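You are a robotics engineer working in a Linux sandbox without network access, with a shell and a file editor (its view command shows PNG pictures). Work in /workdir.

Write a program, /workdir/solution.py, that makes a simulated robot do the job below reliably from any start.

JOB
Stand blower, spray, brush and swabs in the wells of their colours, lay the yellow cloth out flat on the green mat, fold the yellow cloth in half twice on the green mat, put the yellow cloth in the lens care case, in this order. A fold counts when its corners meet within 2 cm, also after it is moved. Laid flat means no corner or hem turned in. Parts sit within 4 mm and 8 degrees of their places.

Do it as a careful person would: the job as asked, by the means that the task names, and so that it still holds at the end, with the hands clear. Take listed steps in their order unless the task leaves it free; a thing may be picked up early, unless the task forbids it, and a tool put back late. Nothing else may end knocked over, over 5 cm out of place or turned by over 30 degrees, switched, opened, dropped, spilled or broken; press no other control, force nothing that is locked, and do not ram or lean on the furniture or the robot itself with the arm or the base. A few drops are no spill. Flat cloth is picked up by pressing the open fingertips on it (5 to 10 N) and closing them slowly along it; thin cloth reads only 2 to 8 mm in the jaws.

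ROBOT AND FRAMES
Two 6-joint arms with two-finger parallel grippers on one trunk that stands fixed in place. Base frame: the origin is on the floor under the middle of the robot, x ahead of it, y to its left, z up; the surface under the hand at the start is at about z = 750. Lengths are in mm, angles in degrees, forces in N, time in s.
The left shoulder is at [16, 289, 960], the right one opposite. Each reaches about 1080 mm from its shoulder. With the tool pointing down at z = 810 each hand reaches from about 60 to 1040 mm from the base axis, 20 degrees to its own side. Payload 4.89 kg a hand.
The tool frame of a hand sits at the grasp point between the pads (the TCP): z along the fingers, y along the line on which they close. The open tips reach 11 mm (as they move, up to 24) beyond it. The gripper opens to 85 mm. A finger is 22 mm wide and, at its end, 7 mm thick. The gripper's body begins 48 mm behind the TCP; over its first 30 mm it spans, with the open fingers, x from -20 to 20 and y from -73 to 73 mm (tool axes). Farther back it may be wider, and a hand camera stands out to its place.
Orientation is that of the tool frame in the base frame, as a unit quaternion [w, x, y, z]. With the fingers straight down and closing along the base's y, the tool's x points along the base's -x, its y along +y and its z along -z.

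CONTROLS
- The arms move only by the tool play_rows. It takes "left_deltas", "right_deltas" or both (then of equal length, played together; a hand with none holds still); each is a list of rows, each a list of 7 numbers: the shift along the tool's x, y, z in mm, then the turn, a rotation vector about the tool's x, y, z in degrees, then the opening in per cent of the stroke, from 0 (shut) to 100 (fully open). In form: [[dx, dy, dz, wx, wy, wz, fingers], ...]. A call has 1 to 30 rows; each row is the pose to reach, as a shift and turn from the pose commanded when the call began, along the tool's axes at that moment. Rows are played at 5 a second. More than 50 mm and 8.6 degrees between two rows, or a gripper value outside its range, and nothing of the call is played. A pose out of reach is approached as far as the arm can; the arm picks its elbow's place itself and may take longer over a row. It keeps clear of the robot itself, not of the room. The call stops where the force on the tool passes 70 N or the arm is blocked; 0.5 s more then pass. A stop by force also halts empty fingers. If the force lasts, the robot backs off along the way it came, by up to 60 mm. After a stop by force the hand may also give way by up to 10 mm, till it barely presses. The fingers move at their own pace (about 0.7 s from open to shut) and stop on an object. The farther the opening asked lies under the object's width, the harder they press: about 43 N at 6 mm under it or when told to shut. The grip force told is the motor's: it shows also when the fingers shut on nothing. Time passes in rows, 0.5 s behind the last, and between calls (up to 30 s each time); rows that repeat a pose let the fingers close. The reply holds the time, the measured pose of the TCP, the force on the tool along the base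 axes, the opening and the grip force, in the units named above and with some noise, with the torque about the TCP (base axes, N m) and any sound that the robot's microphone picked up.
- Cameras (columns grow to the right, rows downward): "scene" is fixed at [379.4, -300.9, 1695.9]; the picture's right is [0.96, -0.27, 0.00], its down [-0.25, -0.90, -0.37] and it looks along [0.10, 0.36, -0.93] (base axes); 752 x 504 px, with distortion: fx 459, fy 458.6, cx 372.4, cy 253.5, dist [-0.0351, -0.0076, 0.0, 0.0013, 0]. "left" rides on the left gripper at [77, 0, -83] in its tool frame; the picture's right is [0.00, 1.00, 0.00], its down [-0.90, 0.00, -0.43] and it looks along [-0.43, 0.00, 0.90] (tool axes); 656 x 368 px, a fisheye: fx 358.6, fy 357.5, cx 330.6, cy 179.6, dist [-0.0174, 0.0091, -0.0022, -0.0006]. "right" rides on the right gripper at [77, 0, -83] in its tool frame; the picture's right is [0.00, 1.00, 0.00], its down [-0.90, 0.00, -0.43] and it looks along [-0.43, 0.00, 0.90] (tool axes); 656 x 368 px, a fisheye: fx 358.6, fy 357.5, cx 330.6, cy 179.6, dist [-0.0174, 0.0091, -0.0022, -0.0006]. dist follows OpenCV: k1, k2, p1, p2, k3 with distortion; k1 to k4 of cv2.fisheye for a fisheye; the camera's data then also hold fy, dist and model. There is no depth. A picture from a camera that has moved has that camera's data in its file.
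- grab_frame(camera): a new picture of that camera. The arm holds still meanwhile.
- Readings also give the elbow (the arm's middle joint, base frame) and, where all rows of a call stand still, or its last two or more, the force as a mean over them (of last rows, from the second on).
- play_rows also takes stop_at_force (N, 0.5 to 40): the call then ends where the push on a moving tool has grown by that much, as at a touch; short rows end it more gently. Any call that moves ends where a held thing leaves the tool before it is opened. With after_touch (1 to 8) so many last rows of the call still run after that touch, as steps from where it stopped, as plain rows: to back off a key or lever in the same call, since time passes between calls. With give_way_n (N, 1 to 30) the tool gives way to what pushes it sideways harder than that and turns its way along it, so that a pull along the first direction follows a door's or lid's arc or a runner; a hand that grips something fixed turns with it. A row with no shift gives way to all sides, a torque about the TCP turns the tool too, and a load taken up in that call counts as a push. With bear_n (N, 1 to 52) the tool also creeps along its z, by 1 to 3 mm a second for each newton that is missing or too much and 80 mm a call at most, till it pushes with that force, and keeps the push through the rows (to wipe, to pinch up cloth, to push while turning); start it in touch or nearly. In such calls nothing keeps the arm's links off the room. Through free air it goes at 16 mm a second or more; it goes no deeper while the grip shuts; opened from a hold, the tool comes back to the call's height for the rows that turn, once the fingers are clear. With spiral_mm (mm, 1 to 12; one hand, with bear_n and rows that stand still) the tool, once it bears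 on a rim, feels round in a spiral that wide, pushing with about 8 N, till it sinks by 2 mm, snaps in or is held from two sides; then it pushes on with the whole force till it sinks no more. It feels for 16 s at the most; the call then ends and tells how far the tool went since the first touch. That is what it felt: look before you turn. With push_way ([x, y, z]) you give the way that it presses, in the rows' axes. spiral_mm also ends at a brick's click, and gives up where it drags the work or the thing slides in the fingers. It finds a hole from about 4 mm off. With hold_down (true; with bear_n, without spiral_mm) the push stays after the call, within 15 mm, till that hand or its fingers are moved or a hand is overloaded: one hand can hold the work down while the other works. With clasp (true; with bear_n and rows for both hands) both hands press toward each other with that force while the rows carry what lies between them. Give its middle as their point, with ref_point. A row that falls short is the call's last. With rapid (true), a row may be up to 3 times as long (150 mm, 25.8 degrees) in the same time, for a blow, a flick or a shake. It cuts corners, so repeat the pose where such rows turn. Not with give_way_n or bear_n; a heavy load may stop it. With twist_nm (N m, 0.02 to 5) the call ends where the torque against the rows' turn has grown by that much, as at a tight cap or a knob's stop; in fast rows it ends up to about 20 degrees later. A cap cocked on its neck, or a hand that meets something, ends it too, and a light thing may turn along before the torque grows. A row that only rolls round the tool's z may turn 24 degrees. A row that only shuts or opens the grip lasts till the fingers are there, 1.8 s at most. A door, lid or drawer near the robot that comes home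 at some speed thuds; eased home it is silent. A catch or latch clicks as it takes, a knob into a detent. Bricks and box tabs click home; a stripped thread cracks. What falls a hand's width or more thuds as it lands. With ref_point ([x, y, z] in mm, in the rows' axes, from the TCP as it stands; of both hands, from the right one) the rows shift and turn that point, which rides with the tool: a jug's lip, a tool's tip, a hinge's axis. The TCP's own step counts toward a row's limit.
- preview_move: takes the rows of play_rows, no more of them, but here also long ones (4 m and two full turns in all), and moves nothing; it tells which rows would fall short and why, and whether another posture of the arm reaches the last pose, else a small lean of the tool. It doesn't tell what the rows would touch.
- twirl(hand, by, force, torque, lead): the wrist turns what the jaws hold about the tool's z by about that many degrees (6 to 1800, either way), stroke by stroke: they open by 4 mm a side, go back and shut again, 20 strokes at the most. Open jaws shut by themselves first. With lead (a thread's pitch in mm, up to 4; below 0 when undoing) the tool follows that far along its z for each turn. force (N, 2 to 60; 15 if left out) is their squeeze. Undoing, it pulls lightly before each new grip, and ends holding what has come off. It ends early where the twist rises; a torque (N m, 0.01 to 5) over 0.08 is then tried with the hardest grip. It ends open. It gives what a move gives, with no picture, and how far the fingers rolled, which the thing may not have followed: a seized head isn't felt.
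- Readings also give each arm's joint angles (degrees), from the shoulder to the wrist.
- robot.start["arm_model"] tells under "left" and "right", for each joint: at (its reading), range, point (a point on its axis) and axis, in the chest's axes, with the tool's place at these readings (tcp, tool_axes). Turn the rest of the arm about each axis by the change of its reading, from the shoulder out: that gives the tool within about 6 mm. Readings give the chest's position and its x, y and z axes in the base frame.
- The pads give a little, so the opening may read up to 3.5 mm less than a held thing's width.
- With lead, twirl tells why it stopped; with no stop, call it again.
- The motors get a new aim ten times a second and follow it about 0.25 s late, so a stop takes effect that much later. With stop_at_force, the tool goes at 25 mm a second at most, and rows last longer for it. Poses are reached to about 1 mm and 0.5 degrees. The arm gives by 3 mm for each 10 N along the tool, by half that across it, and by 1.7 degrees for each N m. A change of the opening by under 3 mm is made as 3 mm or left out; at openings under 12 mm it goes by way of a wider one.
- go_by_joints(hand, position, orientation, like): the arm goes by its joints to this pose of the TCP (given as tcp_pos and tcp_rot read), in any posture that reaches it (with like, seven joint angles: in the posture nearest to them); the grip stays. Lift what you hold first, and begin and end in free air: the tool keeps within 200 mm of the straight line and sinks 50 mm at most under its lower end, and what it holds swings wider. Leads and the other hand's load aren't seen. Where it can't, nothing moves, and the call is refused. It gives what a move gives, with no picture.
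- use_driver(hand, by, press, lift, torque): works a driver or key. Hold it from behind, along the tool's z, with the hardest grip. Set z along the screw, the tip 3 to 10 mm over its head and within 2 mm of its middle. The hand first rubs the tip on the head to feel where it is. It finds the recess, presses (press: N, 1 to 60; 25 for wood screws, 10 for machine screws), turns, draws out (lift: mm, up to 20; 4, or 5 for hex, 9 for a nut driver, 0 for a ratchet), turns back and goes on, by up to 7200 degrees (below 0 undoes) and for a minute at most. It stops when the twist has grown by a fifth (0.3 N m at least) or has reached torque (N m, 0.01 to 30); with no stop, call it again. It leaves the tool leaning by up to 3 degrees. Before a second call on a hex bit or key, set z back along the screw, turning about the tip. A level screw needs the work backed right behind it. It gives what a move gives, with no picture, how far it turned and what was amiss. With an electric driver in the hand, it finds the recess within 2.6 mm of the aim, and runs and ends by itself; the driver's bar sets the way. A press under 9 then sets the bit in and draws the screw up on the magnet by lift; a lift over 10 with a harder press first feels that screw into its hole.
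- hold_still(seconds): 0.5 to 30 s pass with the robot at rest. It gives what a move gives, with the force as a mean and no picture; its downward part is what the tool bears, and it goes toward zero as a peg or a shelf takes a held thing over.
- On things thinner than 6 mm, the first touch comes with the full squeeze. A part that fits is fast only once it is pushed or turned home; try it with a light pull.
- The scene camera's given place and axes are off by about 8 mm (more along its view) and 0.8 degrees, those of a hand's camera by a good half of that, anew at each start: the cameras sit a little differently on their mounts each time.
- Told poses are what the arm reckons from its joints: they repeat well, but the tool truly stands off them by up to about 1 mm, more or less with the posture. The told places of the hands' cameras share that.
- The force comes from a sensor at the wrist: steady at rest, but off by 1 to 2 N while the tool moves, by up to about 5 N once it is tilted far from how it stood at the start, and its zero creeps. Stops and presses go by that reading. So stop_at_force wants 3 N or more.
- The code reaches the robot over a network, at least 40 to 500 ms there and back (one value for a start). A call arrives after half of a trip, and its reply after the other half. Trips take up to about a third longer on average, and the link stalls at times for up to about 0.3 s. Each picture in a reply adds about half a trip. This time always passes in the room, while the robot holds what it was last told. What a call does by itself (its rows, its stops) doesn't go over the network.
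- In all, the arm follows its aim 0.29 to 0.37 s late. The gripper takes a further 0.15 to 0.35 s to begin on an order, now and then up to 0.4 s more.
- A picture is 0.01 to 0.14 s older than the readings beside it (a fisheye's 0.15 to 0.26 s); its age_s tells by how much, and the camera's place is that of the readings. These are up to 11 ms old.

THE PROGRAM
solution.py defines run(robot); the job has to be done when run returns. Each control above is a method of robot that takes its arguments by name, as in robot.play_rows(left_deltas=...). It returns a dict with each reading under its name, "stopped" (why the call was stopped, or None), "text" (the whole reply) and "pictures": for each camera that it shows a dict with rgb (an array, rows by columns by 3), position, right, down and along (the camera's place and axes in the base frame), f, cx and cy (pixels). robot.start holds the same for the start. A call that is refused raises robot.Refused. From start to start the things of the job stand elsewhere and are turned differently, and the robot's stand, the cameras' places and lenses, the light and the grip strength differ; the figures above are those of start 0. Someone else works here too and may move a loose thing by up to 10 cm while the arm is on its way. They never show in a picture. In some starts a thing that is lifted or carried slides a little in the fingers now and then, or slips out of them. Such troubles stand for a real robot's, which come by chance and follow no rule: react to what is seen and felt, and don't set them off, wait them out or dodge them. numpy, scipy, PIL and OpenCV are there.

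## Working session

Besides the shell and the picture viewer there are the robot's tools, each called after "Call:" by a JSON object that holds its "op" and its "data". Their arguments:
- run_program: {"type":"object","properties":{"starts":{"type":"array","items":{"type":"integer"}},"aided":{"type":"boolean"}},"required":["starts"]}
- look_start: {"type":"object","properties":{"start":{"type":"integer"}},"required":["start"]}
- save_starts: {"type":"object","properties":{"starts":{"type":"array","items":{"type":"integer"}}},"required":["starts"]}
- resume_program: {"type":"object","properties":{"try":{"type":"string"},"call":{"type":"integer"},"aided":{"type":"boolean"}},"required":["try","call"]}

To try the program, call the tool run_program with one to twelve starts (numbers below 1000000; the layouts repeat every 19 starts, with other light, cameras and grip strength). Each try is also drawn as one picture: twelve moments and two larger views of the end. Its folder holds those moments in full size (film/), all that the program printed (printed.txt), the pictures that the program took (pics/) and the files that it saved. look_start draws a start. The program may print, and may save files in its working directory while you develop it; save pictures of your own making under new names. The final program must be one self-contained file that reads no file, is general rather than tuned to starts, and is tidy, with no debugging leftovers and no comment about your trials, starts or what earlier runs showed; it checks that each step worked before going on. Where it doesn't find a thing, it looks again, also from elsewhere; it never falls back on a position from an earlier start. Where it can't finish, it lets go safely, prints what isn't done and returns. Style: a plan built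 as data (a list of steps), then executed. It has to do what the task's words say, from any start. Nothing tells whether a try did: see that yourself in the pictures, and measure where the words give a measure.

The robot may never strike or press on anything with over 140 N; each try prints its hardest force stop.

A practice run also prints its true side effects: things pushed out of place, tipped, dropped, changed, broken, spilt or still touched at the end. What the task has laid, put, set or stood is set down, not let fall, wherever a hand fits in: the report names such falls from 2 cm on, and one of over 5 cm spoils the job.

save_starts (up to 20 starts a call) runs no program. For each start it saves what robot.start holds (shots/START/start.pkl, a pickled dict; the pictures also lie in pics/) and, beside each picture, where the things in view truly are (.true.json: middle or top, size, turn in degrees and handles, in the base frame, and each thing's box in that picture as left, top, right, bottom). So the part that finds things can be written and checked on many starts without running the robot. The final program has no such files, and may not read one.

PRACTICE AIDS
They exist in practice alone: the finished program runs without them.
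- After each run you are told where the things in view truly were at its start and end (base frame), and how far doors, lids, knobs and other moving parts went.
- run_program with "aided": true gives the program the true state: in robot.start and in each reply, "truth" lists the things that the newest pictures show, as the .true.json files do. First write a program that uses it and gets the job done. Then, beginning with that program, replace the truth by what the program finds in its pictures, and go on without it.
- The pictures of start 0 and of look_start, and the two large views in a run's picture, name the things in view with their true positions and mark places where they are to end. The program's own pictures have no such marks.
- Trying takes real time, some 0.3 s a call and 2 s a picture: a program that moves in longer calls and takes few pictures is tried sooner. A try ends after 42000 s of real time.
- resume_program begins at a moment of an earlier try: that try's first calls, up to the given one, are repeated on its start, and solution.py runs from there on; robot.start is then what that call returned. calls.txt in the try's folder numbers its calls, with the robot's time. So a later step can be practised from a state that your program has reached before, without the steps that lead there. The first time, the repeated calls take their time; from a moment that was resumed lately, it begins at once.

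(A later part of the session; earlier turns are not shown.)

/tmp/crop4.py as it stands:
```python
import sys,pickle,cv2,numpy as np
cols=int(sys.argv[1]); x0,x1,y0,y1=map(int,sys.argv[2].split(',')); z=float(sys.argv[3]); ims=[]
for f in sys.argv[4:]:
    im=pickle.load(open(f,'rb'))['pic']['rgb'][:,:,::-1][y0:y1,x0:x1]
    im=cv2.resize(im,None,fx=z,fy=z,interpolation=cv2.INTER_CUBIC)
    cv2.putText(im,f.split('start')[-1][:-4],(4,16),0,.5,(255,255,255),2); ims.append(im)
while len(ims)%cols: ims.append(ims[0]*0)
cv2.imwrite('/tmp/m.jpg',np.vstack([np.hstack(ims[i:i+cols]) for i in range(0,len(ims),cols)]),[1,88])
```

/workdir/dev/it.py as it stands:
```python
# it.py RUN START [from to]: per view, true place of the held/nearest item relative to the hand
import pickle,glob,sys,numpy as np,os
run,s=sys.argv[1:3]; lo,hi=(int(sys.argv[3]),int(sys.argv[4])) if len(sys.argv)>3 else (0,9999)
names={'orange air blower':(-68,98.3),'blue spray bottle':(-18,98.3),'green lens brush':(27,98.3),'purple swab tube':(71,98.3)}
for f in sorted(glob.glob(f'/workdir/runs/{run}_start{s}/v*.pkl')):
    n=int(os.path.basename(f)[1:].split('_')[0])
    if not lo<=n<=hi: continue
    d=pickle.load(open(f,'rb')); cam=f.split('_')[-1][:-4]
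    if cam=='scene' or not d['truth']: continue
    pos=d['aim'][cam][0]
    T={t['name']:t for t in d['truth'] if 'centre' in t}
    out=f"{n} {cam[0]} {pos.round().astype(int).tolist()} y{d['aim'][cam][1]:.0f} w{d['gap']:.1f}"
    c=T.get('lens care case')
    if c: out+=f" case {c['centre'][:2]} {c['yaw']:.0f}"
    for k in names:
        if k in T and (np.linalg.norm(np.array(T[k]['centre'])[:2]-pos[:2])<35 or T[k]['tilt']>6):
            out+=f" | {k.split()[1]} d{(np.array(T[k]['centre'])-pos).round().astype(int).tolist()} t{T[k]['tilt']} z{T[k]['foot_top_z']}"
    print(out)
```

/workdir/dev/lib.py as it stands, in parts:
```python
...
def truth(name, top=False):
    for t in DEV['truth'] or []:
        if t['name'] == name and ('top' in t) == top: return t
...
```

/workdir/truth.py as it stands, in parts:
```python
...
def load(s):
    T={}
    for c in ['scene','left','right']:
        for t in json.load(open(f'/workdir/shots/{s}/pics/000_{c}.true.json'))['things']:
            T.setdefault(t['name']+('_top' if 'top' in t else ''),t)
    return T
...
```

```bash
cd /workdir; cat truth.py; python - <<'E'
import truth, numpy as np
for s in range(19):
    T=truth.load(s)
    print(s, [(k,[round(x) for x in v.get('middle',v.get('top'))[:2]], round(v.get('turn',0))) for k,v in (T.items() if isinstance(T,dict) else [(t['name'],t) for t in T]) if 'mat' in k or 'case' in k])
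E
grep -h "shift" runs/042_start*/log.txt | cut -c1-100
```

```text
import json,pickle,sys,numpy as np
def load(s):
    T={}
    for c in ['scene','left','right']:
        for t in json.load(open(f'/workdir/shots/{s}/pics/000_{c}.true.json'))['things']:
            T.setdefault(t['name']+('_top' if 'top' in t else ''),t)
    return T
def rect(c,size,yaw):
    a=np.radians(yaw);R=np.array([[np.cos(a),-np.sin(a)],[np.sin(a),np.cos(a)]])
    return np.array([R@np.array([sx*size[0]/2,sy*size[1]/2])+c[:2] for sx,sy in[(1,1),(-1,1),(-1,-1),(1,-1)]])
[122 250.3|1175] shift [-10. 110.] 111.11
[104 237.6|1128] shift [ 0. 50.] 50.0
[104 261.9|1274] shift [ 0. 50.] 51.82
[157 332.9|1527] shift [  0. 150.] 150.0
[79 189.2|890] shift [  0. 135.] 135.0
[121 323.1|1807] shift [  0. 135.] 135.0
[80 206.8|1064] shift [  0. 135.] 137.94
[78 175.1|829] shift [ 0. 80.] 80.0Traceback (most recent call last):
  File "<stdin>", line 4, in <module>
TypeError: 'NoneType' object is not subscriptable
```

```bash
cd /workdir; sed -n 75,330p dev/src/20_vision.py
```

```text
    plans = [Plan(view, near, half, MAT_Z, 2.0) for view in views]
    green = np.any([is_colour(p.rgb, 'green') & p.seen for p in plans], axis=0)
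    patch = largest_patch(ndimage.binary_opening(green, np.ones((9, 9))))
    if patch.sum() * 4 < 0.3 * MAT_SIZE.prod():
        return None
    points = plans[0].xy[patch & ~ndimage.binary_erosion(patch)]
    angle = min(np.arange(-20, 20.1, 0.25),
                key=lambda a: np.ptp(turned(points, -a)[:, 0]) - np.percentile(turned(points - points.mean(0), -a)[:, 1], 1)
                + np.percentile(turned(points - points.mean(0), -a)[:, 1], 12))
    x, y = turned(points, -angle).T
    if abs(np.ptp(x) - MAT_SIZE[0]) > 25:
        return None
    middle = [(x.min() + x.max()) / 2, np.percentile(y, 6) - 1 + MAT_SIZE[1] / 2]
    return Spot(turned(middle, angle), float(angle))


# ---------------------------------------------------------------- the items

# parts: (colour, [(height, radius), ...]) from the foot up; well: place in the case's own axes.
Item = namedtuple('Item', 'name colour parts width grip_height well well_radius')
ITEMS = (
    Item('blower', 'orange', [('orange', [(0, 17), (20, 17), (32, 22), (52, 22), (68, 8)]),
                              ('dark', [(68, 6.5), (98, 2)])], 44, 56, (-68, 98.3), 20),
    Item('spray', 'blue', [('blue', [(0, 15), (58, 15)]),
                           ('plain', [(58, 9), (68, 9), (68.1, 6.5), (83, 6.5)])], 30, 53, (-18, 98.3), 18),
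    Item('brush', 'green', [('green', [(0, 11), (48, 11)]), (None, [(48, 8.5), (60, 8.5)]),
                            ('plain', [(60, 8), (78, 11.5), (88, 6)])], 22, 50, (27, 98.3), 14),
    Item('swabs', 'purple', [('purple', [(0, 13), (62, 13)]),
                             ('plain', [(62, 14), (74, 14)])], 28, 58, (71, 98.3), 16),
)
CIRCLE = np.array([unit(a) for a in range(0, 360, 6)])


def item_height(item):
    return item.parts[-1][1][-1][0]


def slices(item):
    """Height, radius and part number of thin slices of an item."""
    rows = []
    for number, (_, profile) in enumerate(item.parts):
        heights, radii = np.array(profile, float).T
        for h in np.linspace(heights[0], heights[-1], int(np.ptp(heights) / 2) + 1):
            rows.append((h, np.interp(h, heights, radii), number))
    return np.array(rows).T


def discs(item, eye, foot):
    """An upright item's slices as the eye throws them on the level of its foot."""
    heights, radii, numbers = slices(item)
    gain = (eye[2] - foot[2]) / (eye[2] - foot[2] - heights)
    return eye[:2] + (foot[:2] - eye[:2]) * gain[:, None], radii * gain, numbers.astype(int)


def outline(middles, radii):
    """Points and outward normals round a union of discs."""
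    points = middles[:, None] + radii[:, None, None] * CIRCLE
    depth = (radii - norm(points[:, :, None] - middles)).max(axis=2)
    points, normals = points[depth < 0.02], np.broadcast_to(CIRCLE, points.shape)[depth < 0.02]
    _, keep = np.unique(np.round(points / 2.5), axis=0, return_index=True)
    return points[keep], normals[keep]


def item_scores(view, item, feet):
    """For each foot place, how well the colours show the item upright there; and the share of it in view."""
    feet = np.asarray(feet, float)
    maps = {c: likeness(view.rgb, c) for c, _ in item.parts if c}
    clear = (view.clear * ~is_colour(view.rgb, 'yellow')).astype(np.float32)
    away = feet[:, :2] - view.eye[:2]
    distances = norm(away)
    along = away / np.maximum(distances, 1e-6)[:, None]
    across = along[:, ::-1] * [-1, 1]
    scores, shares = np.zeros(len(feet)), np.zeros(len(feet))
    bands = np.round(distances / 20)
    for band in np.unique(bands):
        chosen = np.flatnonzero(bands == band)
        foot = at(view.eye[:2] + [distances[chosen].mean(), 0], feet[0, 2])
        middles, radii, numbers = discs(item, view.eye, foot)
        middles = middles - foot[:2]
        rim, normals = outline(middles, radii)
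        cells = grid((2 * radii.max() + middles[-1, 0], 3.0), (radii.max(), 3.0))
        inside = norm(cells[:, None] - middles) < radii
        owner = np.where(inside, numbers, -1).max(axis=1)

        def mean_of(image, local, most):
            local = local[np.linspace(0, len(local) - 1, min(most, len(local))).astype(int)]
            xy = (feet[chosen, None, :2] + local[:, :1] * along[chosen, None] + local[:, 1:] * across[chosen, None])
            points = np.dstack([xy, np.full(xy.shape[:2], feet[0, 2])])
            seen = view.sample(clear, points)
            return (view.sample(image, points) * seen).sum(axis=1) / np.maximum(seen.sum(axis=1), 1), seen.mean(axis=1)

        body = cells[owner == 0] if (owner == 0).sum() > 5 else rim
        head_colour = item.parts[-1][0]
        in_body, share = mean_of(maps[item.colour], body, 50)
        round_body, _ = mean_of(maps[item.colour], rim + 4 * normals, 40)
        in_head, _ = mean_of(maps[head_colour], cells[owner == len(item.parts) - 1], 25)
        scores[chosen] = (in_body - round_body) * (0.4 + 0.6 * in_head)
        shares[chosen] = share
    return scores, shares


def edge_score(view, item, foot):
    """A score of the sideways shift of an upright item: the colour step across its outline."""
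    plan = Plan(view, foot, 230, foot[2], 0.75)
    logs = np.log(cv2.GaussianBlur(plan.rgb.astype(np.float32), (0, 0), 0.8) + 12)
    layers = [logs[..., 1] * 0.7, (logs[..., 0] - logs[..., 1]) * 1.5, (logs[..., 1] - logs[..., 2]) * 1.5]
    middles, radii, _ = discs(item, view.eye, foot)
    rim, normals = outline(middles, radii)
    nearest = np.abs(norm(rim[:, None] - middles) - radii).argmin(axis=1)
    gain = (radii / slices(item)[1])[nearest, None]
    keep = plan.read(ndimage.binary_erosion(plan.seen, iterations=6) * 1.0, rim) > 0.9
    rim, normals, gain = rim[keep], normals[keep], gain[keep]

    def score(shift):
        points = rim + gain * np.asarray(shift)[..., None, :]
        steps = [plan.read(layer, points + 1.2 * normals) - plan.read(layer, points - 1.2 * normals) for layer in layers]
        return np.sqrt(np.sqrt(np.square(steps).sum(axis=0))).sum(axis=-1) / 60
    return score


def find_item(views, item, near, half, level=TABLE_Z, exclude=None):
    """Where an item stands upright, or None."""
    def best_of(places):
        feet = np.column_stack([places, np.full(len(places), level)])
        scores, shares = np.moveaxis(np.array([item_scores(v, item, feet) for v in views]), 1, 0)
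        weights = ramp(shares, 0.3, 0.7)
        total = (scores * weights).sum(axis=0) / np.maximum(weights.sum(axis=0), 1)
        return places[total.argmax()], total.max()

    places = np.asarray(near) + grid((half, 4.0), (half, 4.0))
    if exclude is not None:
        places = places[~exclude(places)]
    place, score = best_of(places)
    place, score = best_of(place + grid((6, 1.0), (6, 1.0)))
    note('item', item.name, place, score)
    if score < 0.25:
        return None
    edges = [edge_score(v, item, at(place, level)) for v in views]
    shifts = grid((4, 1.0), (4, 1.0))
    start = shifts[sum(edge(shifts) for edge in edges).argmax()]
    return place + climb(lambda x: sum(edge(x) for edge in edges), start, [0.5, 0.5])[0]


# ---------------------------------------------------------------- the case

CASE_SIZE = np.array([200.0, 275.0])
CASE_TOP_Z, WELL_TOP_Z, CASE_FLOOR_Z = 779.0, 772.0, 755.0
TRAY_MIDDLE, TRAY_SIZE = np.array([0.0, -38.0]), np.array([194.0, 193.0])
CASE_WALLS = [((-98.5, -136), (-98.5, 136)), ((98.5, -136), (98.5, 136)), ((-98.5, -136), (98.5, -136)),
              ((-98.5, 136), (98.5, 136)), ((-98.5, 60), (98.5, 60))]


def on_case(case, local):
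    return case.middle + turned(local, case.angle)


def ridge_score(view, points, normals, z, width):
    """A score of the case's place: how much brighter than their sides the given thin rims are."""
    image = np.log(cv2.GaussianBlur(view.rgb.astype(np.float32).sum(axis=2), (0, 0), 0.8) + 30)
    local = points + np.array([0, -width, width])[:, None, None] * normals
    clear = cv2.erode(view.clear, np.ones((5, 5)), borderValue=0)

    def score(x):
        xy = turned(local, x[2]) + x[:2]
        uv = view.project(np.dstack([xy, np.full(xy.shape[:2], z + (x[3] if len(x) > 3 else 0))]))
        index = [uv[..., 1], uv[..., 0]]
        rim, one, other = ndimage.map_coordinates(image, index, order=1, mode='nearest')
        seen = ndimage.map_coordinates(clear, index, order=0).all(axis=0)
        return (np.tanh(2 * rim - one - other) * seen).sum() / len(points)
    return score


def wall_score(view):
    points = np.concatenate([np.linspace(a, b, 40) for a, b in CASE_WALLS])
    normals = np.concatenate([[(1, 0) if a[0] == b[0] else (0, 1)] * 40 for a, b in CASE_WALLS])
    return ridge_score(view, points, normals, CASE_TOP_Z, 3.5)


def ring_score(view, items):
    points = np.concatenate([item.well + item.well_radius * CIRCLE for item in items])
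    return ridge_score(view, points, np.concatenate([CIRCLE] * len(items)), WELL_TOP_Z, 2.6)


def find_case(views, near, half):
    """The case, by its grey shape and the colours of its wells, then by the rims of its walls."""
    step = 4.0
    plans = [Plan(view, near, half + 200, WELL_TOP_Z + 4, step / 2) for view in views]
    seen = np.maximum(sum(p.seen.astype(np.float32) for p in plans), 1)

    def merged(maps, size):
        return cv2.blur(sum(m * p.seen for m, p in zip(maps, plans)).astype(np.float32) / seen, (size, size))

    grey = merged([2 * likeness(p.rgb, 'plain') - 1 for p in plans], 5)
    paints = [merged([likeness(p.rgb, item.colour) for p in plans], 19) for item in ITEMS]
    body = grid((88, 44), (125, 25))
    body = body[body[:, 1] < 60]
    edge = np.concatenate([np.linspace(a, b, 6, endpoint=False) for a, b in
                           zip(box_corners(0, CASE_SIZE + 34), np.roll(box_corners(0, CASE_SIZE + 34), 1, axis=0))])
    margin, size = int(200 / (step / 2)), len(grey)

    def shifted(image, local, angle):
        rows, cols = np.round(turned(local, angle) / (step / 2)).astype(int) + margin
        return image[rows:rows + size - 2 * margin:2, cols:cols + size - 2 * margin:2]

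    best = (-np.inf, None)
    for angle in np.arange(0, 360, 4.0):
        shape = (sum(shifted(grey, p, angle) for p in body) / len(body)
                 - sum(shifted(grey, p, angle) for p in edge) / len(edge))
        colour = sum(np.minimum(shifted(paint, item.well, angle), 0.3) for paint, item in zip(paints, ITEMS))
        total = (shape + colour) * (colour > 0.35)
        index = np.unravel_index(total.argmax(), total.shape)
        if total[index] > best[0]:
            best = (total[index], np.array([*plans[0].xy[margin + 2 * index[0], margin + 2 * index[1]], angle]))
    if best[0] < 1.2:
        return None
    rims = [score for view in views for score in (wall_score(view), ring_score(view, ITEMS))]

    def score(x):
        return sum(rim(x) for rim in rims) / len(views)

    for reach in ((24, 9, 3), (33, 33, 7.5)):
        guess = best[1]
        for offsets in (grid(*zip(reach, (3, 3, 1.5))), grid((3, 1), (3, 1), (1.5, 0.5))):
            guess = max(guess + np.column_stack([turned(offsets[:, :2], guess[2]), offsets[:, 2]]), key=score)
        guess, height = climb(score, guess, [0.5, 0.5, 0.3])
        note('case', guess, best[0], height)
        if height > 0.33:
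            return Spot(guess[:2], wrap(guess[2]))
    return None


def find_well(view, case, item, empty):
    """From close by: the case as its bright rims show it, set by the item's own well; None if they are elsewhere."""
    rings, walls, own = ring_score(view, empty), wall_score(view), ring_score(view, [item])
    guess = np.array([*case.middle, case.angle])
    guess = max(guess + grid((6, 1), (6, 1), (0, 1)), key=lambda x: rings(x) + walls(x))
    guess, _ = climb(lambda x: rings(x) + walls(x), [*guess, 0], [0.5, 0.5, 0.3, 1.0])
    shift, height = climb(lambda x: own([*(guess[:2] + x), *guess[2:]]), [0, 0], [0.4, 0.4])
    note('well', guess, shift, height)
    return Spot(guess[:2] + shift, wrap(guess[2])) if height > 0.25 and norm(shift) < 2.5 else None


# ---------------------------------------------------------------- items in any pose

UP = np.array([0.0, 0.0, 1.0])
Sight = namedtuple('Sight', 'foot axis')     # axis: the way from the foot to the head


def tilt_of(axis):
    return float(np.degrees(np.arccos(np.clip(axis[2], -1, 1))))


def swung(axis, by):
    """An axis swung about two directions across it, by degrees."""
    across = np.linalg.svd(axis[None])[2][1:]
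    return Rot.from_rotvec(np.asarray(by) @ across, degrees=True).apply(axis)
```

```bash
cd /workdir; sed -n 330,545p dev/src/20_vision.py; python - <<'E'
import truth, numpy as np
T=truth.load(0)
for k,v in T.items(): print(k, {a:b for a,b in v.items() if a not in ('box','name')})
E
```

```text
    return Rot.from_rotvec(np.asarray(by) @ across, degrees=True).apply(axis)


def hull(pixels):
    return cv2.convexHull(np.int32(pixels.reshape(-1, 2) * 8))


def well_mask(view, item, case, margin):
    """The pixels that an item's well takes up."""
    mask, rim = np.zeros_like(view.clear), on_case(case, item.well + (item.well_radius + margin) * CIRCLE)
    well = view.project([[at(xy, z) for xy in rim] for z in (CASE_FLOOR_Z + 1, WELL_TOP_Z)])
    if well.min() > -999:
        cv2.fillConvexPoly(mask, hull(well), 1, shift=3)
    return mask > 0


def paint_of(view, item, case, seated=False):
    """How much each pixel shows an item's paint, and where that can be told: not behind fingers or cloth, nor at its empty well."""
    telling = view.clear * ~is_colour(view.rgb, 'yellow') * (seated | ~well_mask(view, item, case, 3.5))
    return likeness(view.rgb, item.colour) * telling, telling


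def paint_places(views, item, case, near):
    """The middles of patches of an item's colour and size, the nearest first."""
    places = []
    for view in views:
        plan = Plan(view, near, 600, TABLE_Z + 25, 3.0)
        paint = view.sample(paint_of(view, item, case)[0], np.dstack([plan.xy, np.full(plan.seen.shape, plan.z)]))
        count, _, stats, middles = cv2.connectedComponentsWithStats(np.uint8(ndimage.binary_opening(paint > 0.5, np.ones((3, 3)))))
        for area, place in zip(stats[1:, cv2.CC_STAT_AREA] * 9, plan.place(middles[1:])):
            if 200 < area < 6000 and all(norm(place - known) > 45 for known in places):
                places.append(place)
    return sorted(places, key=lambda place: norm(place - near))


class Patch:
    """The patch of an item's colour that a view shows round a point, to compare with drawings of the item."""

    def __init__(self, view, item, point, case, seated=False):
        self.view = view
        self.well = well_mask(view, item, case, 1.0) & seated
        paint, self.telling = paint_of(view, item, case, seated)
        labels = ndimage.label(ndimage.binary_opening(paint > 0.4, np.ones((3, 3))))[0]
        uv = view.project(point + grid((24, 4), (24, 4), (0, 1))).round().astype(int)
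        met = np.unique(ndimage.map_coordinates(labels, uv.T[::-1], order=0))
        self.paint = paint * ndimage.binary_dilation(np.isin(labels, met[met > 0]), iterations=2)
        self.area = self.paint.sum()
        knots = np.array([(*knot, number) for number, (_, profile) in enumerate(item.parts, 1) for knot in profile])
        self.heights, self.radii, self.numbers = knots.T
        self.pieces = np.flatnonzero(np.diff(self.numbers) == 0)

    def drawing(self, sight):
        """A window of the picture, and the number of the part that each of its pixels would show."""
        middles = sight.foot + self.heights[:, None] * sight.axis
        uv = self.view.project(middles[:, None] + self.radii[:, None, None] * (CIRCLE[::3] @ np.linalg.svd(sight.axis[None])[2][1:]))
        low, high = (np.int32(np.clip(edge, 0, self.paint.shape[::-1])) for edge in (uv.min(axis=(0, 1)) - 8, uv.max(axis=(0, 1)) + 8))
        parts = np.zeros(np.maximum(high - low, 0)[::-1], np.uint8)
        for k in self.pieces[::1 if (self.view.eye - middles[1]) @ sight.axis > 0 else -1] if parts.size else []:
            cv2.fillConvexPoly(parts, hull(uv[k:k + 2] - low), int(self.numbers[k]), shift=3)
        return np.s_[low[1]:high[1], low[0]:high[0]], parts

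    def overlap(self, sight):
        """The share that the patch and the drawn body have in common."""
        window, parts = self.drawing(sight)
        body = ((parts == 1) | (parts == 0) & self.well[window]) & (self.telling[window] > 0)
        common = self.paint[window][body].sum()
        return common / max(body.sum() + (self.paint[window].sum() * 3 + self.area) / 4 - common, 1)

    def head_contrast(self, sight):
        """How much the place of the drawn head differs from what is round it, 0 to 1."""
        window, parts = self.drawing(sight)
        head = (parts > 1) & (self.telling[window] > 0)
        beside = ndimage.binary_dilation(head, iterations=6) & ~ndimage.binary_dilation(parts > 0, iterations=2)
        if head.sum() < 10 or beside.sum() < 10:
            return 0.0
        logs = np.log(self.view.rgb[window] + 20.0)
        return np.minimum(norm(logs[head][:, None] - logs[beside][::4]).min(axis=1) * 3, 1).mean()

    def pixels(self):
        return np.argwhere(self.paint > 0.5)[:, ::-1]


def fit_item(views, item, near, case):
    """How an item stands or lies, from views at some distance from each other; None if it is not there."""
    patches = [Patch(view, item, at(near, TABLE_Z + 25), case) for view in views]
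    if min(patch.area for patch in patches) < 100:
        return None
    height = min(np.arange(TABLE_Z + 8, TABLE_Z + 70, 2),
                 key=lambda z: np.ptp([p.view.on_level(p.pixels().mean(axis=0), z)[0] for p in patches], axis=0).sum())
    middle, way = line_through(np.concatenate([p.view.on_level(p.pixels()[::5], height) for p in patches]))
    fits = []
    for seed in (UP, at(way, 0), at(-way, 0)):
        def sight(x):
            axis = swung(seed, x[3:])
            return Sight(x[:3] - axis * item.parts[0][1][-1][0] / 2, axis)

        best = [*middle, height, 0, 0]
        for scale in (1.0, 0.4):
            best, overlap = climb(lambda x: np.mean([p.overlap(sight(x)) for p in patches]), best, scale * np.array([4, 4, 4, 15, 15]))
        fits.append((overlap + 0.3 * np.mean([p.head_contrast(sight(best)) for p in patches]), overlap, sight(best)))
    note('fits', [(round(float(f[0]), 2), round(float(f[1]), 2), f[2].foot.round(), f[2].axis.round(2)) for f in fits])
    _, overlap, found = max(fits, key=lambda fit: fit[0])
    return found if overlap > 0.55 else None


def stands_at(view, item, foot, case, tilt):
    """Whether a view shows an item on a place, upright within an angle."""
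    seated = foot[2] == CASE_FLOOR_Z
    patch = Patch(view, item, foot + 38 * UP, case, seated)

    def sight(x):
        return Sight(foot + at(x[2:], 0), swung(UP, x[:2]))

    best, share = climb(lambda x: patch.overlap(sight(x)) - 0.004 * norm(x[2:]) ** 2, np.zeros(4), [4, 4, 1, 1])
    note('stands', item.name, norm(best[:2]), best[2:], share)
    return share > (0.65 if seated else 0.5) and norm(best[:2]) < tilt


def slid_by(view, item, foot, case, allowance):
    """How far a held item has slid down from where its foot should be; None if it is far down or askew."""
    patch = Patch(view, item, foot + 30 * UP, case)
    overlap, slide = max((patch.overlap(Sight(foot - slide * UP, UP)), slide) for slide in range(-3, 20))
    note('slid', item.name, slide, overlap)
    return slide if overlap > (0.55 if item.colour == 'orange' else 0.77) - allowance and slide < 9 else None


# ---------------------------------------------------------------- the cloth

CLOTH_SIDE = 246.0
SPACING = 2.0       # between the points of an outline

# inward: heading of the bisector into the cloth; rise: how far two views of it differ, nil where it lies flat.
Corner = namedtuple('Corner', 'tip inward angle rise index')
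# outline: anticlockwise from above; middle, size, angle: the smallest rectangle round it.
Cloth = namedtuple('Cloth', 'outline corners area middle size angle')


def cross(a, b):
    return a[..., 0] * b[..., 1] - a[..., 1] * b[..., 0]


def area_of(outline):
    return cross(outline, np.roll(outline, -1, axis=0)).sum() / 2


def line_through(points):
    """A point and the direction of the best line through points."""
    middle = points.mean(axis=0)
    way = np.linalg.svd(points - middle, full_matrices=False)[2][0]
    return middle, way * np.sign(way @ (points[-1] - points[0]))


def meeting(a, b):
    return a[0] + a[1] * cross(b[0] - a[0], b[1]) / cross(a[1], b[1])


def yellow_patch(plan):
    yellow = ndimage.binary_opening(is_colour(cv2.GaussianBlur(plan.rgb, (0, 0), 0.8), 'yellow'), np.ones((3, 3)))
    return ndimage.binary_fill_holes(largest_patch(yellow & plan.seen))


def outline_of(plan, patch):
    contours, _ = cv2.findContours(patch.astype(np.uint8), cv2.RETR_EXTERNAL, cv2.CHAIN_APPROX_NONE)
    points = ndimage.gaussian_filter1d(plan.place(contours[0][:, 0]), 1.5, axis=0, mode='wrap')
    points = points if area_of(points) > 0 else points[::-1]
    points = np.vstack([points, points[:1]])
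    along = np.concatenate([[0], np.cumsum(norm(np.diff(points, axis=0)))])
    return np.column_stack([np.interp(np.arange(0, along[-1], SPACING), along, c) for c in points.T])


def corners_of(outline, rises):
    """The pointed places of an outline."""
    before, after = outline - np.roll(outline, 9, axis=0), np.roll(outline, -9, axis=0) - outline
    turns = np.degrees(np.arctan2(cross(before, after), (before * after).sum(axis=1)))
    rises = ndimage.uniform_filter1d(rises, 31, mode='wrap')
    corners = []
    for index in np.flatnonzero((turns > 35) & (turns == ndimage.maximum_filter1d(turns, 15, mode='wrap'))):
        one, two = (line_through(outline.take(index + way * np.arange(2, 17), axis=0, mode='wrap')) for way in (1, -1))
        angle = wrap(heading(two[1]) - heading(one[1]), 180)
        if 20 < angle < 150:
            tip = meeting(one, two)
            tip = tip if norm(tip - outline[index]) < 5 else outline[index]
            corners.append(Corner(tip, heading(one[1]) + angle / 2, angle, rises[index], index))
    return corners


def find_cloth(views, near, level=MAT_Z, whole=True, half=300):
    """The cloth as far as the views agree on it; with `whole`, None unless each shows all of it."""
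    plans = [Plan(view, near, half, level + 2) for view in views]
    patches = [yellow_patch(plan) for plan in plans]
    if whole and any((patch & ~ndimage.binary_erosion(plan.seen, iterations=3)).any() for plan, patch in zip(plans, patches)):
        return None
    common = largest_patch(np.all(patches, axis=0))
    if common.sum() < 3000:
        return None
    outline = outline_of(plans[0], common)
    rises = plans[0].read(ndimage.distance_transform_edt(np.any(patches, axis=0)), outline) - 1
    middle, size, angle = cv2.minAreaRect(outline.astype(np.float32))
    size = size[::-1] if abs(wrap(angle, 0, 180)) > 45 else size
    return Cloth(outline, corners_of(outline, rises), common.sum(), np.array(middle), np.array(size), wrap(angle, 0, 90))


def corner_near(cloth, xy, within):
    corners = [c for c in (cloth.corners if cloth else []) if norm(c.tip - xy) < within]
    return min(corners, key=lambda c: norm(c.tip - xy), default=None)


def is_flat(cloth, allowance):
    """Four square corners, a full side apart, round the full area: no corner or hem is turned in."""
    tips = np.array([c.tip for c in cloth.corners if abs(c.angle - 90) < 13 + allowance]).reshape(-1, 2)
    return (len(tips) == 4 and np.abs(norm(tips - np.roll(tips, 1, axis=0)) - CLOTH_SIDE).max() < 7 + allowance
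            and cloth.area > CLOTH_SIDE * (CLOTH_SIDE - 4 - allowance))
lens care case {'centre': [581.0, 244.0, 766.0], 'size': [200.0, 275.0, 28.0], 'yaw': -1.0, 'tilt': 1, 'foot_top_z': [750.0, 781.0]}
orange air blower {'centre': [425.0, -238.0, 799.0], 'size': [44.0, 44.0, 98.0], 'yaw': 104.0, 'tilt': 0, 'foot_top_z': [750.0, 848.0]}
blue spray bottle {'centre': [510.0, -295.0, 791.0], 'size': [30.0, 30.0, 83.0], 'yaw': 121.0, 'tilt': 0, 'foot_top_z': [750.0, 833.0]}
green lens brush {'centre': [509.0, -173.0, 794.0], 'size': [23.0, 23.0, 88.0], 'yaw': -173.0, 'tilt': 0, 'foot_top_z': [750.0, 838.0]}
purple swab tube {'centre': [445.0, -330.0, 787.0], 'size': [28.0, 28.0, 74.0], 'yaw': 134.0, 'tilt': 0, 'foot_top_z': [750.0, 824.0]}
yellow cloth {'centre': [618.0, -223.0, 764.0], 'corners': [[720.0, -211.0, 751.0], [588.0, -128.0, 754.0], [543.0, -328.0, 751.0], [633.0, -334.0, 758.0]], 'top_z': 800.0, 'own_corners': [[629.0, -134.0, 751.0], [566.0, -193.0, 751.0], [543.0, -328.0, 751.0], [720.0, -211.0, 751.0]], 'lies_open': 0.39}
green mat_top {'top': [544.0, 60.0, 752.0], 'size': [320.0, 296.0], 'yaw': -90.0}
lens care case_top {'top': [580.0, 206.0, 757.0], 'size': [188.0, 188.0], 'yaw': -1.0}
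tilt foot {'centre': [826.0, -306.0, 857.0], 'size': [18.0, 18.0, 18.0], 'yaw': -78.0, 'tilt': 0, 'foot_top_z': [848.0, 866.0]}
lens cap {'centre': [783.0, -383.0, 822.0], 'size': [90.0, 90.0, 8.0], 'yaw': -78.0, 'tilt': 90, 'foot_top_z': [777.0, 867.0]}
focus ring {'centre': [792.0, -381.0, 822.0], 'handles': [[793.0, -381.0, 822.0]], 'moves': 'turns', 'axis': [-0.98, -0.22, 0.0], 'pivot': [799.0, -380.0, 822.0], 'now': 20.0, 'shut_open': [0.0, 120.0]}
rubber foot {'centre': [831.0, -172.0, 868.0], 'size': [10.0, 10.0, 5.0], 'yaw': -78.0, 'tilt': 0, 'foot_top_z': [865.0, 870.0]}
projector {'centre': [917.0, -270.0, 810.0], 'size': [320.0, 281.0, 120.0], 'yaw': -78.0, 'tilt': 0, 'foot_top_z': [750.0, 870.0]}
console power button {'centre': [824.0, 107.0, 788.0], 'handles': [[822.0, 107.0, 788.0]], 'moves': 'slides', 'axis': [1.0, 0.0, 0.0], 'now': -0.0, 'shut_open': [0.0, 2.0]}
dust filter {'centre': [915.0, -125.0, 817.0], 'size': [7.0, 51.0, 74.0], 'yaw': -78.0, 'tilt': 0, 'foot_top_z': [780.0, 855.0], 'handles': [[915.0, -125.0, 852.0]]}
```

```bash
cd /workdir; ls -d runs/03[4-9]* runs/040* | tr '\n' ' '; sed -n 60,100p dev/e26.py; for d in runs/037* runs/039* runs/040*; do echo == $d; cut -c1-170 $d/log.txt | grep -v view | head -40; done
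```

```text
runs/034_start178 runs/035_start178 runs/036_start178 runs/037_start178 runs/038_start190 runs/038_start191 runs/038_start192 runs/038_start193 runs/038_start195 runs/038_start196 runs/038_start199 runs/038_start200 runs/038_start201 runs/038_start204 runs/038_start206 runs/038_start208 runs/039_start16 runs/040_start35 def run(robot):
    b = load_state(Spy(robot), '/workdir/runs/036_start178/state_packet.pkl')
    k = int(open('/workdir/dev/counter').read()); open('/workdir/dev/counter', 'w').write(str(k + 1)); note('VARIANT', k)
    V.update(tol=30, fold_in=7, least=2.8)
    try:
        b.park('right'); p = b.cloth; outward = unit(p.angle); edge = crease_seen(b, 'left', edge_along(p, p.middle, outward), outward)
        if k == 0:
            scoop(b, edge, outward, 22, [[(32, -8)], [(26, -9), (20, -10), (20, -10)], [(20, 5), (17, 20), (14, 35)], [(11.9, 33), (11.9, 0)], [(0, 0)]]); hang_and_lay(b, outward)
        if k == 1: t_drag(b, edge, outward)
    except Exception: note(traceback.format_exc()); print('exception')
== runs/037_start178
[0 0.0|762] VARIANT 0
[1 277.7|772] move None {} ('right', array([ 339.2, -519.4, 1027.9]), array([ 0.1,  0.2, -0.3]), 85.1)
[2 281.6|784] move None {} ('left', array([580.3,  24.6, 877.4]), array([ 0. , -0.3,  0.5]), 39.9)
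[3 281.6|786] CREASE [580.99   1.07] -4.9
[4 284.2|797] move None {} ('left', array([573.2,   1.5, 783.4]), array([-0.1, -0.6,  0.6]), 30.7)
[5 286.1|817] move None {'bear_n': 6} ('left', array([573. ,   1.7, 778. ]), array([0.2, 1.1, 6.9]), 31.4)
[6 286.1|820] PIN [547.1    0.22 756.77]
[7 287.7|836] move None {'bear_n': 6} ('left', array([569.8,   0.3, 778.4]), array([3.2, 0.6, 5.3]), 20.5)
[8 287.7|839] TRUE stage [[468, -63, 753], [458, -54, 755], [456, -60, 761], [456, -57, 762]] open 0.26 top 769.0 sides [14.0, 9.0, 3.0, 16.0]
[9 290.7|886] move None {'bear_n': 6} ('left', array([545.9,  -0.4, 778.1]), array([2.4, 0.8, 6.9]), 15.2)
[10 290.7|890] TRUE stage [[468, -63, 753], [458, -54, 754], [456, -60, 760], [455, -57, 762]] open 0.26 top 775.0 sides [13.0, 9.0, 4.0, 17.0]
[11 292.9|925] move None {'bear_n': 6} ('left', array([561.2,   1.2, 781.3]), array([ 3.9, -0.9,  5.4]), 11.6)
[12 292.9|928] TRUE stage [[468, -63, 753], [458, -54, 754], [455, -60, 760], [455, -57, 761]] open 0.26 top 774.0 sides [13.0, 9.0, 3.0, 16.0]
[13 294.8|955] move None {'bear_n': 6} ('left', array([554.1,   0.6, 781.1]), array([3.2, 0.5, 4.1]), 4.3)
[14 294.8|958] TRUE stage [[468, -63, 753], [454, -55, 753], [450, -61, 759], [449, -58, 760]] open 0.25 top 774.0 sides [16.0, 9.0, 3.0, 21.0]
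[15 296.2|981] move None {} ('left', array([552.5,   0.6, 789. ]), array([ 0.3, -0.1, -0.4]), 4.3)
[15 296.2|981] PINCH 4.3
[17 299.4|1029] move None {} ('left', array([508.7,  -0.8, 925.9]), array([ 0.6, -0.2, -0.2]), 4.3)
[19 299.4|1035] TRUE hang [[512, -56, 793], [508, -49, 786], [498, -51, 786], [495, -48, 790]] open 0.11 top 915.0 sides [11.0, 10.0, 6.0, 19.0]
[19 299.4|1035] GAPS hang [11, 16, 19, 10, 14, 6] 4.3
[20 302.6|1081] move None {} ('left', array([509.4, 171.6, 929.2]), array([-0.1,  0. ,  0.4]), 4.3)
[21 305.3|1128] move None {} ('left', array([527. , 224.4, 875.1]), array([ 0.3, -0.7, -0.3]), 4.3)
[22 305.3|1132] TRUE comb [[556, 164, 757], [554, 156, 753], [554, 148, 756], [559, 150, 758]] open 0.16 top 865.0 sides [9.0, 9.0, 6.0, 14.0]
[23 309.3|1212] move None {} ('left', array([565.4, 336.2, 793.7]), array([ 0.1, -0.6,  0.5]), 4.3)
[24 309.3|1216] TRUE laid [[587, 221, 758], [582, 217, 762], [582, 215, 768], [582, 215, 770]] open 0.25 top 785.0 sides [8.0, 6.0, 2.0, 14.0]
[24 309.3|1216] GAPS laid [8, 13, 14, 6, 8, 2] [ 0.1 -0.6  0.5] 4.3
[25 310.3|1239] move None {} ('left', array([565.3, 336. , 787.5]), array([ 0.1, -0.1,  1.2]), 4.3)
[26 312.0|1264] move None {} ('left', array([565.3, 336. , 787.5]), array([-0.1, -0.2,  0.6]), 16.5)
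[27 313.3|1276] move None {} ('left', array([565.2, 336.1, 857.9]), array([-0.1,  0.1, -0.1]), 16.5)
[28 315.6|1283] move None {} ('left', array([527.3, 288.2, 997.1]), array([ 0.1, -0.3,  0.3]), 85.1)
[29 315.6|1286] case [560.84 324.3  341.18] 2.12 1.17
[29 315.6|1286] TRUE seen [[587, 221, 758], [582, 217, 762], [582, 215, 769], [582, 216, 770]] open 0.27 top 772.0 sides [8.0, 7.0, 1.0, 14.0]
[29 315.6|1286] outline area 0.28 [550.78 293.66] [130.56 134.12] -21.81 [([466, 255], 91, -0.0, 122), ([587, 210], 88, -0.0, 7), ([636, 331], 80, -0.1, 121), ([514, 374]
[29 315.6|1286] TRUE tray [[587, 221, 758], [582, 217, 762], [582, 215, 769], [582, 216, 770]] open 0.27 top 772.0 sides [8.0, 7.0, 1.0, 14.0]
[29 315.6|1286] GAPS tray [8, 13, 14, 7, 8, 1] [130.56 134.12]
== runs/039_start16
== runs/040_start35cut: runs/039_start16/log.txt: No such file or directory
cut: runs/040_start35/log.txt: No such file or directory
```

```bash
cd /workdir; grep -vE "view |case \[" runs/042_start216/log.txt | cut -c1-220 | head -120
```

```text
[0 0.0|0] V {'tol2': 35, 'flip': 3, 'peer': False, 'fold2': ((15, 4), (15, 1.5), (17, 5), (14, 1)), 'regrip': (18, 16.0)}
[1 3.4|10] move None {} ('left', array([ 339.4,  519.8, 1029.7]), array([0.5, 0.4, 0. ]), 85.1) ('right', array([ 340. , -519.7, 1030. ]), array([ 0.4,  0.4, -0.1]), 85.1)
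[3 7.2|22] move None {} ('left', array([479.5, 232.7, 926.9]), array([ 0.5, -0.3,  0.2]), 85.1) ('right', array([ 485. , -221.1,  926.4]), array([-0.6, -0.2,  0. ]), 85.1)
[6 11.5|40] move None {} ('left', array([ 428. ,  245.1, 1016.8]), array([ 0.2, -0.5,  0.2]), 85.1) ('right', array([ 434. , -234.2, 1016.9]), array([-0.8,  0.3, -0.6]), 85.1)
[9 15.7|59] move None {} ('left', array([476. , 277.7, 967.1]), array([ 0.2, -0.9,  0.7]), 85.1) ('right', array([ 482.2, -267.1,  967.4]), array([-0.1,  0.3,  0. ]), 85.1)
[11 15.7|83] mounts {'left': array([2.15, 1.61, 5.45, 0.21, 0.21, 0.26]), 'right': array([-3.34, -3.83, -5.54,  0.  , -0.65,  0.12]), 'scene': array([ 5.47, -2.09,  1.81,  0.38,  0.71,  0.45])} 910 0.54
[11 15.7|99] item blower [ 470.37 -234.13] 0.58
[11 15.7|110] item spray [ 473.37 -470.13] 0.65
[11 15.7|119] item brush [ 466.37 -299.13] 0.69
[11 15.7|132] item swabs [ 518.37 -340.13] 0.87
[11 15.7|133] DONE look over the table
[11 15.7|133] STATE 0
[12 40.5|197] move None {} ('left', array([ 339.6,  520.1, 1029.5]), array([ 0.1, -0.7,  0.2]), 85.1)
[13 43.2|205] move None {} ('right', array([ 470.9, -235.3,  904.9]), array([-0.6,  0. ,  0. ]), 68.0)
[14 43.2|208] item blower [ 471.11 -236.39] 0.66
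[14 43.2|208] stands blower 1.01 [-0.42  0.45] 0.89
[15 45.5|214] move None {} ('right', array([ 471.1, -235.3,  872.5]), array([0.2, 0. , 0.4]), 68.0)
[16 45.5|217] item blower [ 469.47 -233.59] 0.77
[16 45.5|217] stands blower 0.97 [-0.43  0.43] 0.88
[17 47.3|221] move None {} ('right', array([ 470.3, -235.1,  872.7]), array([-0.5, -0.1,  0.4]), 68.0)
[18 51.0|232] move None {'stop_at_force': 5} ('right', array([ 470.4, -236.1,  806.6]), array([-0.3,  0. ,  0.3]), 68.0)
[19 53.1|242] move None {} ('right', array([ 470.4, -236.1,  806.8]), array([-0.2,  0.1,  0.2]), 43.2)
[20 58.0|267] move None {} ('right', array([516.5, 250.3, 853.3]), array([-0.5, -0.7, -0.5]), 41.6)
[21 58.0|272] slid blower 19 0.55
[22 62.1|291] move None {} ('right', array([494.6, -49.8, 843.4]), array([-0.1,  0.1, -0.8]), 41.6)
[23 64.6|302] move stopped in row 8 (right hand): the force on the tool changed by as much as was asked; the commanded pose now lies on the row's line, as far along as the tool got {'stop_at_force': 4} ('right', array([4
[24 66.5|310] move None {} ('right', array([494.6, -49.4, 820.2]), array([-0.1,  0. ,  0.2]), 60.5)
[25 68.6|314] move None {} ('right', array([494.3, -49.5, 897.7]), array([ 0.1,  0.1, -1. ]), 60.5)
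[26 70.5|320] move None {} ('right', array([494.2, -49.5, 904.9]), array([-0.2,  1.1, -0.5]), 68.5)
[27 70.5|325] item blower [496.37 -44.13] 0.32
[27 70.5|325] stands blower 10.8 [ 0.88 -0.06] 0.7
[28 72.8|331] move None {} ('right', array([499. , -44.6, 873. ]), array([-0.5,  0.1, -0.3]), 68.5)
[29 72.8|334] item blower [505.54 -48.23] 0.28
[29 72.8|334] stands blower 14.5 [ 0.9  -0.37] 0.74
[30 74.6|339] move None {} ('right', array([503.3, -44. , 872. ]), array([-0.2, -0.4, -0.3]), 68.5)
[31 78.3|352] move None {'stop_at_force': 5} ('right', array([504. , -43.7, 805.4]), array([-0.1,  0.5,  1. ]), 68.5)
[32 80.4|361] move None {} ('right', array([504. , -43.6, 805.9]), array([-0.5,  0.2,  2.1]), 38.1)
[33 82.5|370] move None {} ('right', array([503.7, -43.8, 875.9]), array([ 0.1,  0.3, -1.1]), 68.8)
[34 84.4|377] move None {} ('right', array([504.3, -43.9, 904.8]), array([-0.4,  0.3, -0.1]), 68.8)
[35 84.4|381] item blower [502.41 -30.03] 0.3
[35 84.4|381] stands blower 13.62 [ 1.15 -1.1 ] 0.7
[36 86.6|388] move None {} ('right', array([504.7, -32.1, 872.5]), array([-1.2,  0.4,  0.5]), 68.8)
[37 86.6|391] item blower [506.68 -30.37] 0.27
[37 86.6|392] stands blower 10.15 [ 0.59 -0.16] 0.7
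[38 88.4|397] move None {} ('right', array([504.6, -32.1, 872.5]), array([-0.8,  0.2,  0.1]), 68.8)
[39 92.1|409] move None {'stop_at_force': 5} ('right', array([504.1, -32.4, 806.1]), array([-0.2,  0.3,  0.3]), 68.8)
[40 94.2|419] move None {} ('right', array([504.1, -32.4, 806.2]), array([-0.1,  0.7,  0.2]), 37.1)
[41 96.2|427] move None {} ('right', array([504.2, -32.3, 876. ]), array([-0.7, -0.4, -0.5]), 68.0)
[42 98.1|434] move None {} ('right', array([503.7, -32.4, 904.8]), array([-0.6,  0.1, -0.3]), 68.0)
[43 98.1|437] item blower [495.26 -33.2 ] 0.31
[43 98.1|438] stands blower 11.12 [ 0.76 -0.74] 0.68
[44 100.4|445] move None {} ('right', array([500.1, -35.3, 872.9]), array([-0.4,  0.2,  0.4]), 68.0)
[45 100.4|448] item blower [503.14 -28.76] 0.33
[45 100.4|448] stands blower 13.4 [ 0.35 -0.53] 0.69
[46 102.7|453] move None {} ('right', array([505.4, -34.7, 873. ]), array([-0.5, -0.4, -0.4]), 68.0)
[47 102.7|456] item blower [496.88 -35.07] 0.27
[47 102.7|456] stands blower 9.22 [ 0.46 -0.35] 0.69
[48 105.0|462] move None {} ('right', array([500.6, -36.5, 871.7]), array([ 0.9, -0.7, -0.5]), 68.0)
[49 105.0|466] item blower [501.7  -36.96] 0.27
[49 105.0|466] stands blower 11.39 [ 0.63 -0.36] 0.69
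[50 106.9|471] move None {} ('right', array([500.7, -37.5, 872.7]), array([ 0.8, -0.8, -0.1]), 68.0)
[51 110.6|482] move None {'stop_at_force': 5} ('right', array([499.8, -37.1, 806.4]), array([-0.1, -0.2,  0.2]), 68.0)
[52 112.7|489] move None {} ('right', array([499.7, -37.2, 806.5]), array([-0.5, -0.6,  0.3]), 36.8)
[53 114.6|498] move None {} ('right', array([499.5, -37.2, 876. ]), array([ 0.1, -0.1, -0.8]), 68.0)
[54 116.5|505] move None {} ('right', array([500.3, -37.5, 905.4]), array([ 0. ,  0.1, -0.5]), 68.0)
[55 116.5|508] item blower [499.17 -39.05] 0.27
[55 116.5|508] stands blower 15.85 [ 0.8  -1.15] 0.7
[55 116.5|508] TROUBLE the blower does not stand in its well Traceback (most recent call last):
  File "solution.py", line 2378, in g
    try: f(b)
         ~^^^
  File "solution.py", line 1320, in stand_item
    raise Trouble(f'the {item.name} does not stand in its well')
<run_path>.Trouble: the blower does not stand in its well

[56 118.5|513] move None {} ('left', array([ 339.9,  519.7, 1029.7]), array([-0.7, -0.6, -0.7]), 85.1)
[57 120.2|520] move None {} ('left', array([ 339.8,  519.7, 1070. ]), array([-0.4, -1.2, -0.3]), 85.1)
[58 122.1|526] move None {} ('left', array([ 339.6,  545. , 1129.9]), array([-0.3, -1.1,  0. ]), 85.1)
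[59 123.8|532] move None {} ('right', array([500.3, -37.5, 905.4]), array([ 0.1, -0.4, -0.3]), 84.8)
[60 125.3|538] move None {} ('right', array([500.4, -37.3, 945.6]), array([-0.4, -0.1, -0.6]), 84.8)
[61 127.2|544] move None {} ('right', array([ 500.1,  -62.6, 1004.8]), array([-0.2, -0.2, -1. ]), 84.8)
[61 127.2|544] DONE stand the blower in its well
[61 127.2|544] STATE 1
[62 129.1|550] move None {} ('left', array([ 340. ,  520.5, 1030. ]), array([-0.2, -0.8,  0.7]), 85.1)
[63 132.8|560] move None {} ('right', array([ 472. , -469.7,  904.3]), array([0.1, 0.5, 0.2]), 54.1)
[64 132.8|565] item spray [ 473.33 -468.67] 0.89
[64 132.8|565] stands spray 1.14 [-0.88  1.05] 0.9
[65 135.0|571] move None {} ('right', array([ 473.7, -468.7,  860.9]), array([ 0.1, -1. , -0.3]), 54.1)
[66 135.0|575] item spray [ 473.72 -468.57] 0.83
[66 135.0|575] stands spray 1.23 [-0.56  1.47] 0.92
[67 136.8|580] move None {} ('right', array([ 473.6, -468.7,  861.1]), array([-0.6,  0. , -0.1]), 54.1)
[68 140.1|590] move None {'stop_at_force': 5} ('right', array([ 474. , -468.4,  802.7]), array([-0.2, -0.2,  0.1]), 54.1)
[69 142.8|603] move None {} ('right', array([ 473.9, -468.3,  802.6]), array([-0.2, -0.3,  0.2]), 30.1)
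[70 147.1|630] move None {} ('right', array([ 516. , -142.8,  816. ]), array([-0.3, -0.3, -0.3]), 29.6)
[71 151.2|656] move None {} ('right', array([564.7, 234. , 848.4]), array([-0.7, -0.1, -0.4]), 29.6)
[72 151.2|660] slid spray 0 0.96
[72 151.2|660] well [563.12 176.78 -19.21   0.45] [0.33 0.04] 0.68
[73 153.6|671] move None {} ('right', array([579.4, 275.3, 834.8]), array([-0.3, -0.4, -0.3]), 29.6)
[74 155.8|682] move stopped in row 7 (right hand): the force on the tool changed by as much as was asked; the commanded pose now lies on the row's line, as far along as the tool got {'stop_at_force': 5} ('right', array([
[74 155.8|682] depth 3.2
[75 159.6|704] move stopped in row 3 (right hand): it sank and bears again, or is held from two sides; the commanded pose is now the measured one {'bear_n': 9, 'spiral_mm': 5} ('right', array([579.2, 276. , 808.5]), arra
[75 159.6|704] spiral 16.5 [  0.41   0.43 -25.5 ]
[76 161.7|715] move None {} ('right', array([579.2, 276. , 808.5]), array([-0.6, -0.2,  0.2]), 54.4)
[77 163.6|722] move None {} ('right', array([579.2, 276.6, 873.5]), array([ 0.1, -0.1, -0.5]), 54.4)
[78 165.8|731] move None {} ('right', array([513.7, 170.9, 926.3]), array([0.3, 0. , 0. ]), 85.1)
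[79 165.8|735] stands spray 1.3 [0.19 0.4 ] 0.93
[79 165.8|735] DONE stand the spray in its well
[79 165.8|735] STATE 2
[80 170.6|751] move None {} ('right', array([ 464.7, -299. ,  905.6]), array([-0.6,  0.4,  0.2]), 46.4)
[81 170.6|755] item brush [ 465.1  -298.55] 0.88
[81 170.6|755] stands brush 3.75 [-0.28 -0.36] 0.86
[82 172.8|760] move None {} ('right', array([ 464.4, -299.1,  867.8]), array([-0.7, -0.3,  0. ]), 46.4)
[83 172.8|763] item brush [ 465.05 -298.37] 0.86
[83 172.8|763] stands brush 1.67 [0.09 0.25] 0.88
[84 174.6|769] move None {} ('right', array([ 465.6, -298. ,  866.6]), array([-0.3, -0.1,  0. ]), 46.4)
[85 178.3|780] move None {'stop_at_force': 5} ('right', array([ 466. , -298. ,  799.6]), array([-0.2,  0.1,  1.2]), 46.4)
[86 181.0|792] move None {} ('right', array([ 465.9, -297.9,  799.7]), array([-0.5, -0.3,  0.9]), 22.1)
[87 182.8|803] move stopped in row 5 (right hand): the held thing left the tool; the commanded pose is now the measured one {} ('right', array([ 495.3, -191.7,  813.5]), array([-0.1, -0.9,  0.3]), 14.7)
[87 182.8|803] MISHAP stopped in row 5 (right hand): the held thing left the tool; the commanded pose is now the measured one
[88 184.1|808] move None {} ('left', array([ 340. ,  520.2, 1030. ]), array([-0.1, -0.2, -0.8]), 85.1)
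```

```bash
cd /workdir; python dev/it.py 042 216 0 60 | cut -c1-200; python /tmp/crop4.py 3 0,656,0,368 1 runs/042_start216/v0{21,27,29,35,37,55}_right.pkl
```

```text
14 r [471, -235, 905] y117 w68.0 case [563.0, 177.0] -19 | air d[-1, -1, -106] t0 z[750.0, 848.0]
16 r [471, -235, 872] y117 w68.0 case [563.0, 177.0] -19 | air d[-1, -1, -74] t0 z[750.0, 848.0]
21 r [516, 250, 853] y161 w41.6 case [563.0, 177.0] -19 | air d[10, -3, -21] t41 z[779.0, 886.0]
27 r [494, -50, 905] y157 w68.5 case [563.0, 177.0] -19 | air d[-10, 14, -130] t85 z[745.0, 806.0]
29 r [499, -45, 873] y157 w68.5 case [563.0, 177.0] -19 | air d[-15, 9, -98] t85 z[745.0, 806.0]
35 r [504, -44, 905] y157 w68.8 case [563.0, 177.0] -19 | air d[-15, 21, -133] t95 z[737.0, 808.0]
37 r [505, -32, 872] y157 w68.8 case [563.0, 177.0] -19 | air d[-16, 9, -100] t95 z[737.0, 808.0]
43 r [504, -32, 905] y158 w68.0 case [563.0, 177.0] -19 | air d[-18, 5, -133] t95 z[738.0, 807.0]
45 r [500, -35, 873] y158 w68.0 case [563.0, 177.0] -19 | air d[-14, 8, -101] t95 z[738.0, 807.0]
47 r [505, -35, 873] y158 w68.0 case [563.0, 177.0] -19 | air d[-19, 8, -101] t95 z[738.0, 807.0]
49 r [501, -36, 872] y158 w68.0 case [563.0, 177.0] -19 | air d[-15, 10, -100] t95 z[738.0, 807.0]
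55 r [500, -38, 905] y158 w68.0 case [563.0, 177.0] -19 | air d[-17, 6, -133] t95 z[739.0, 806.0]
```

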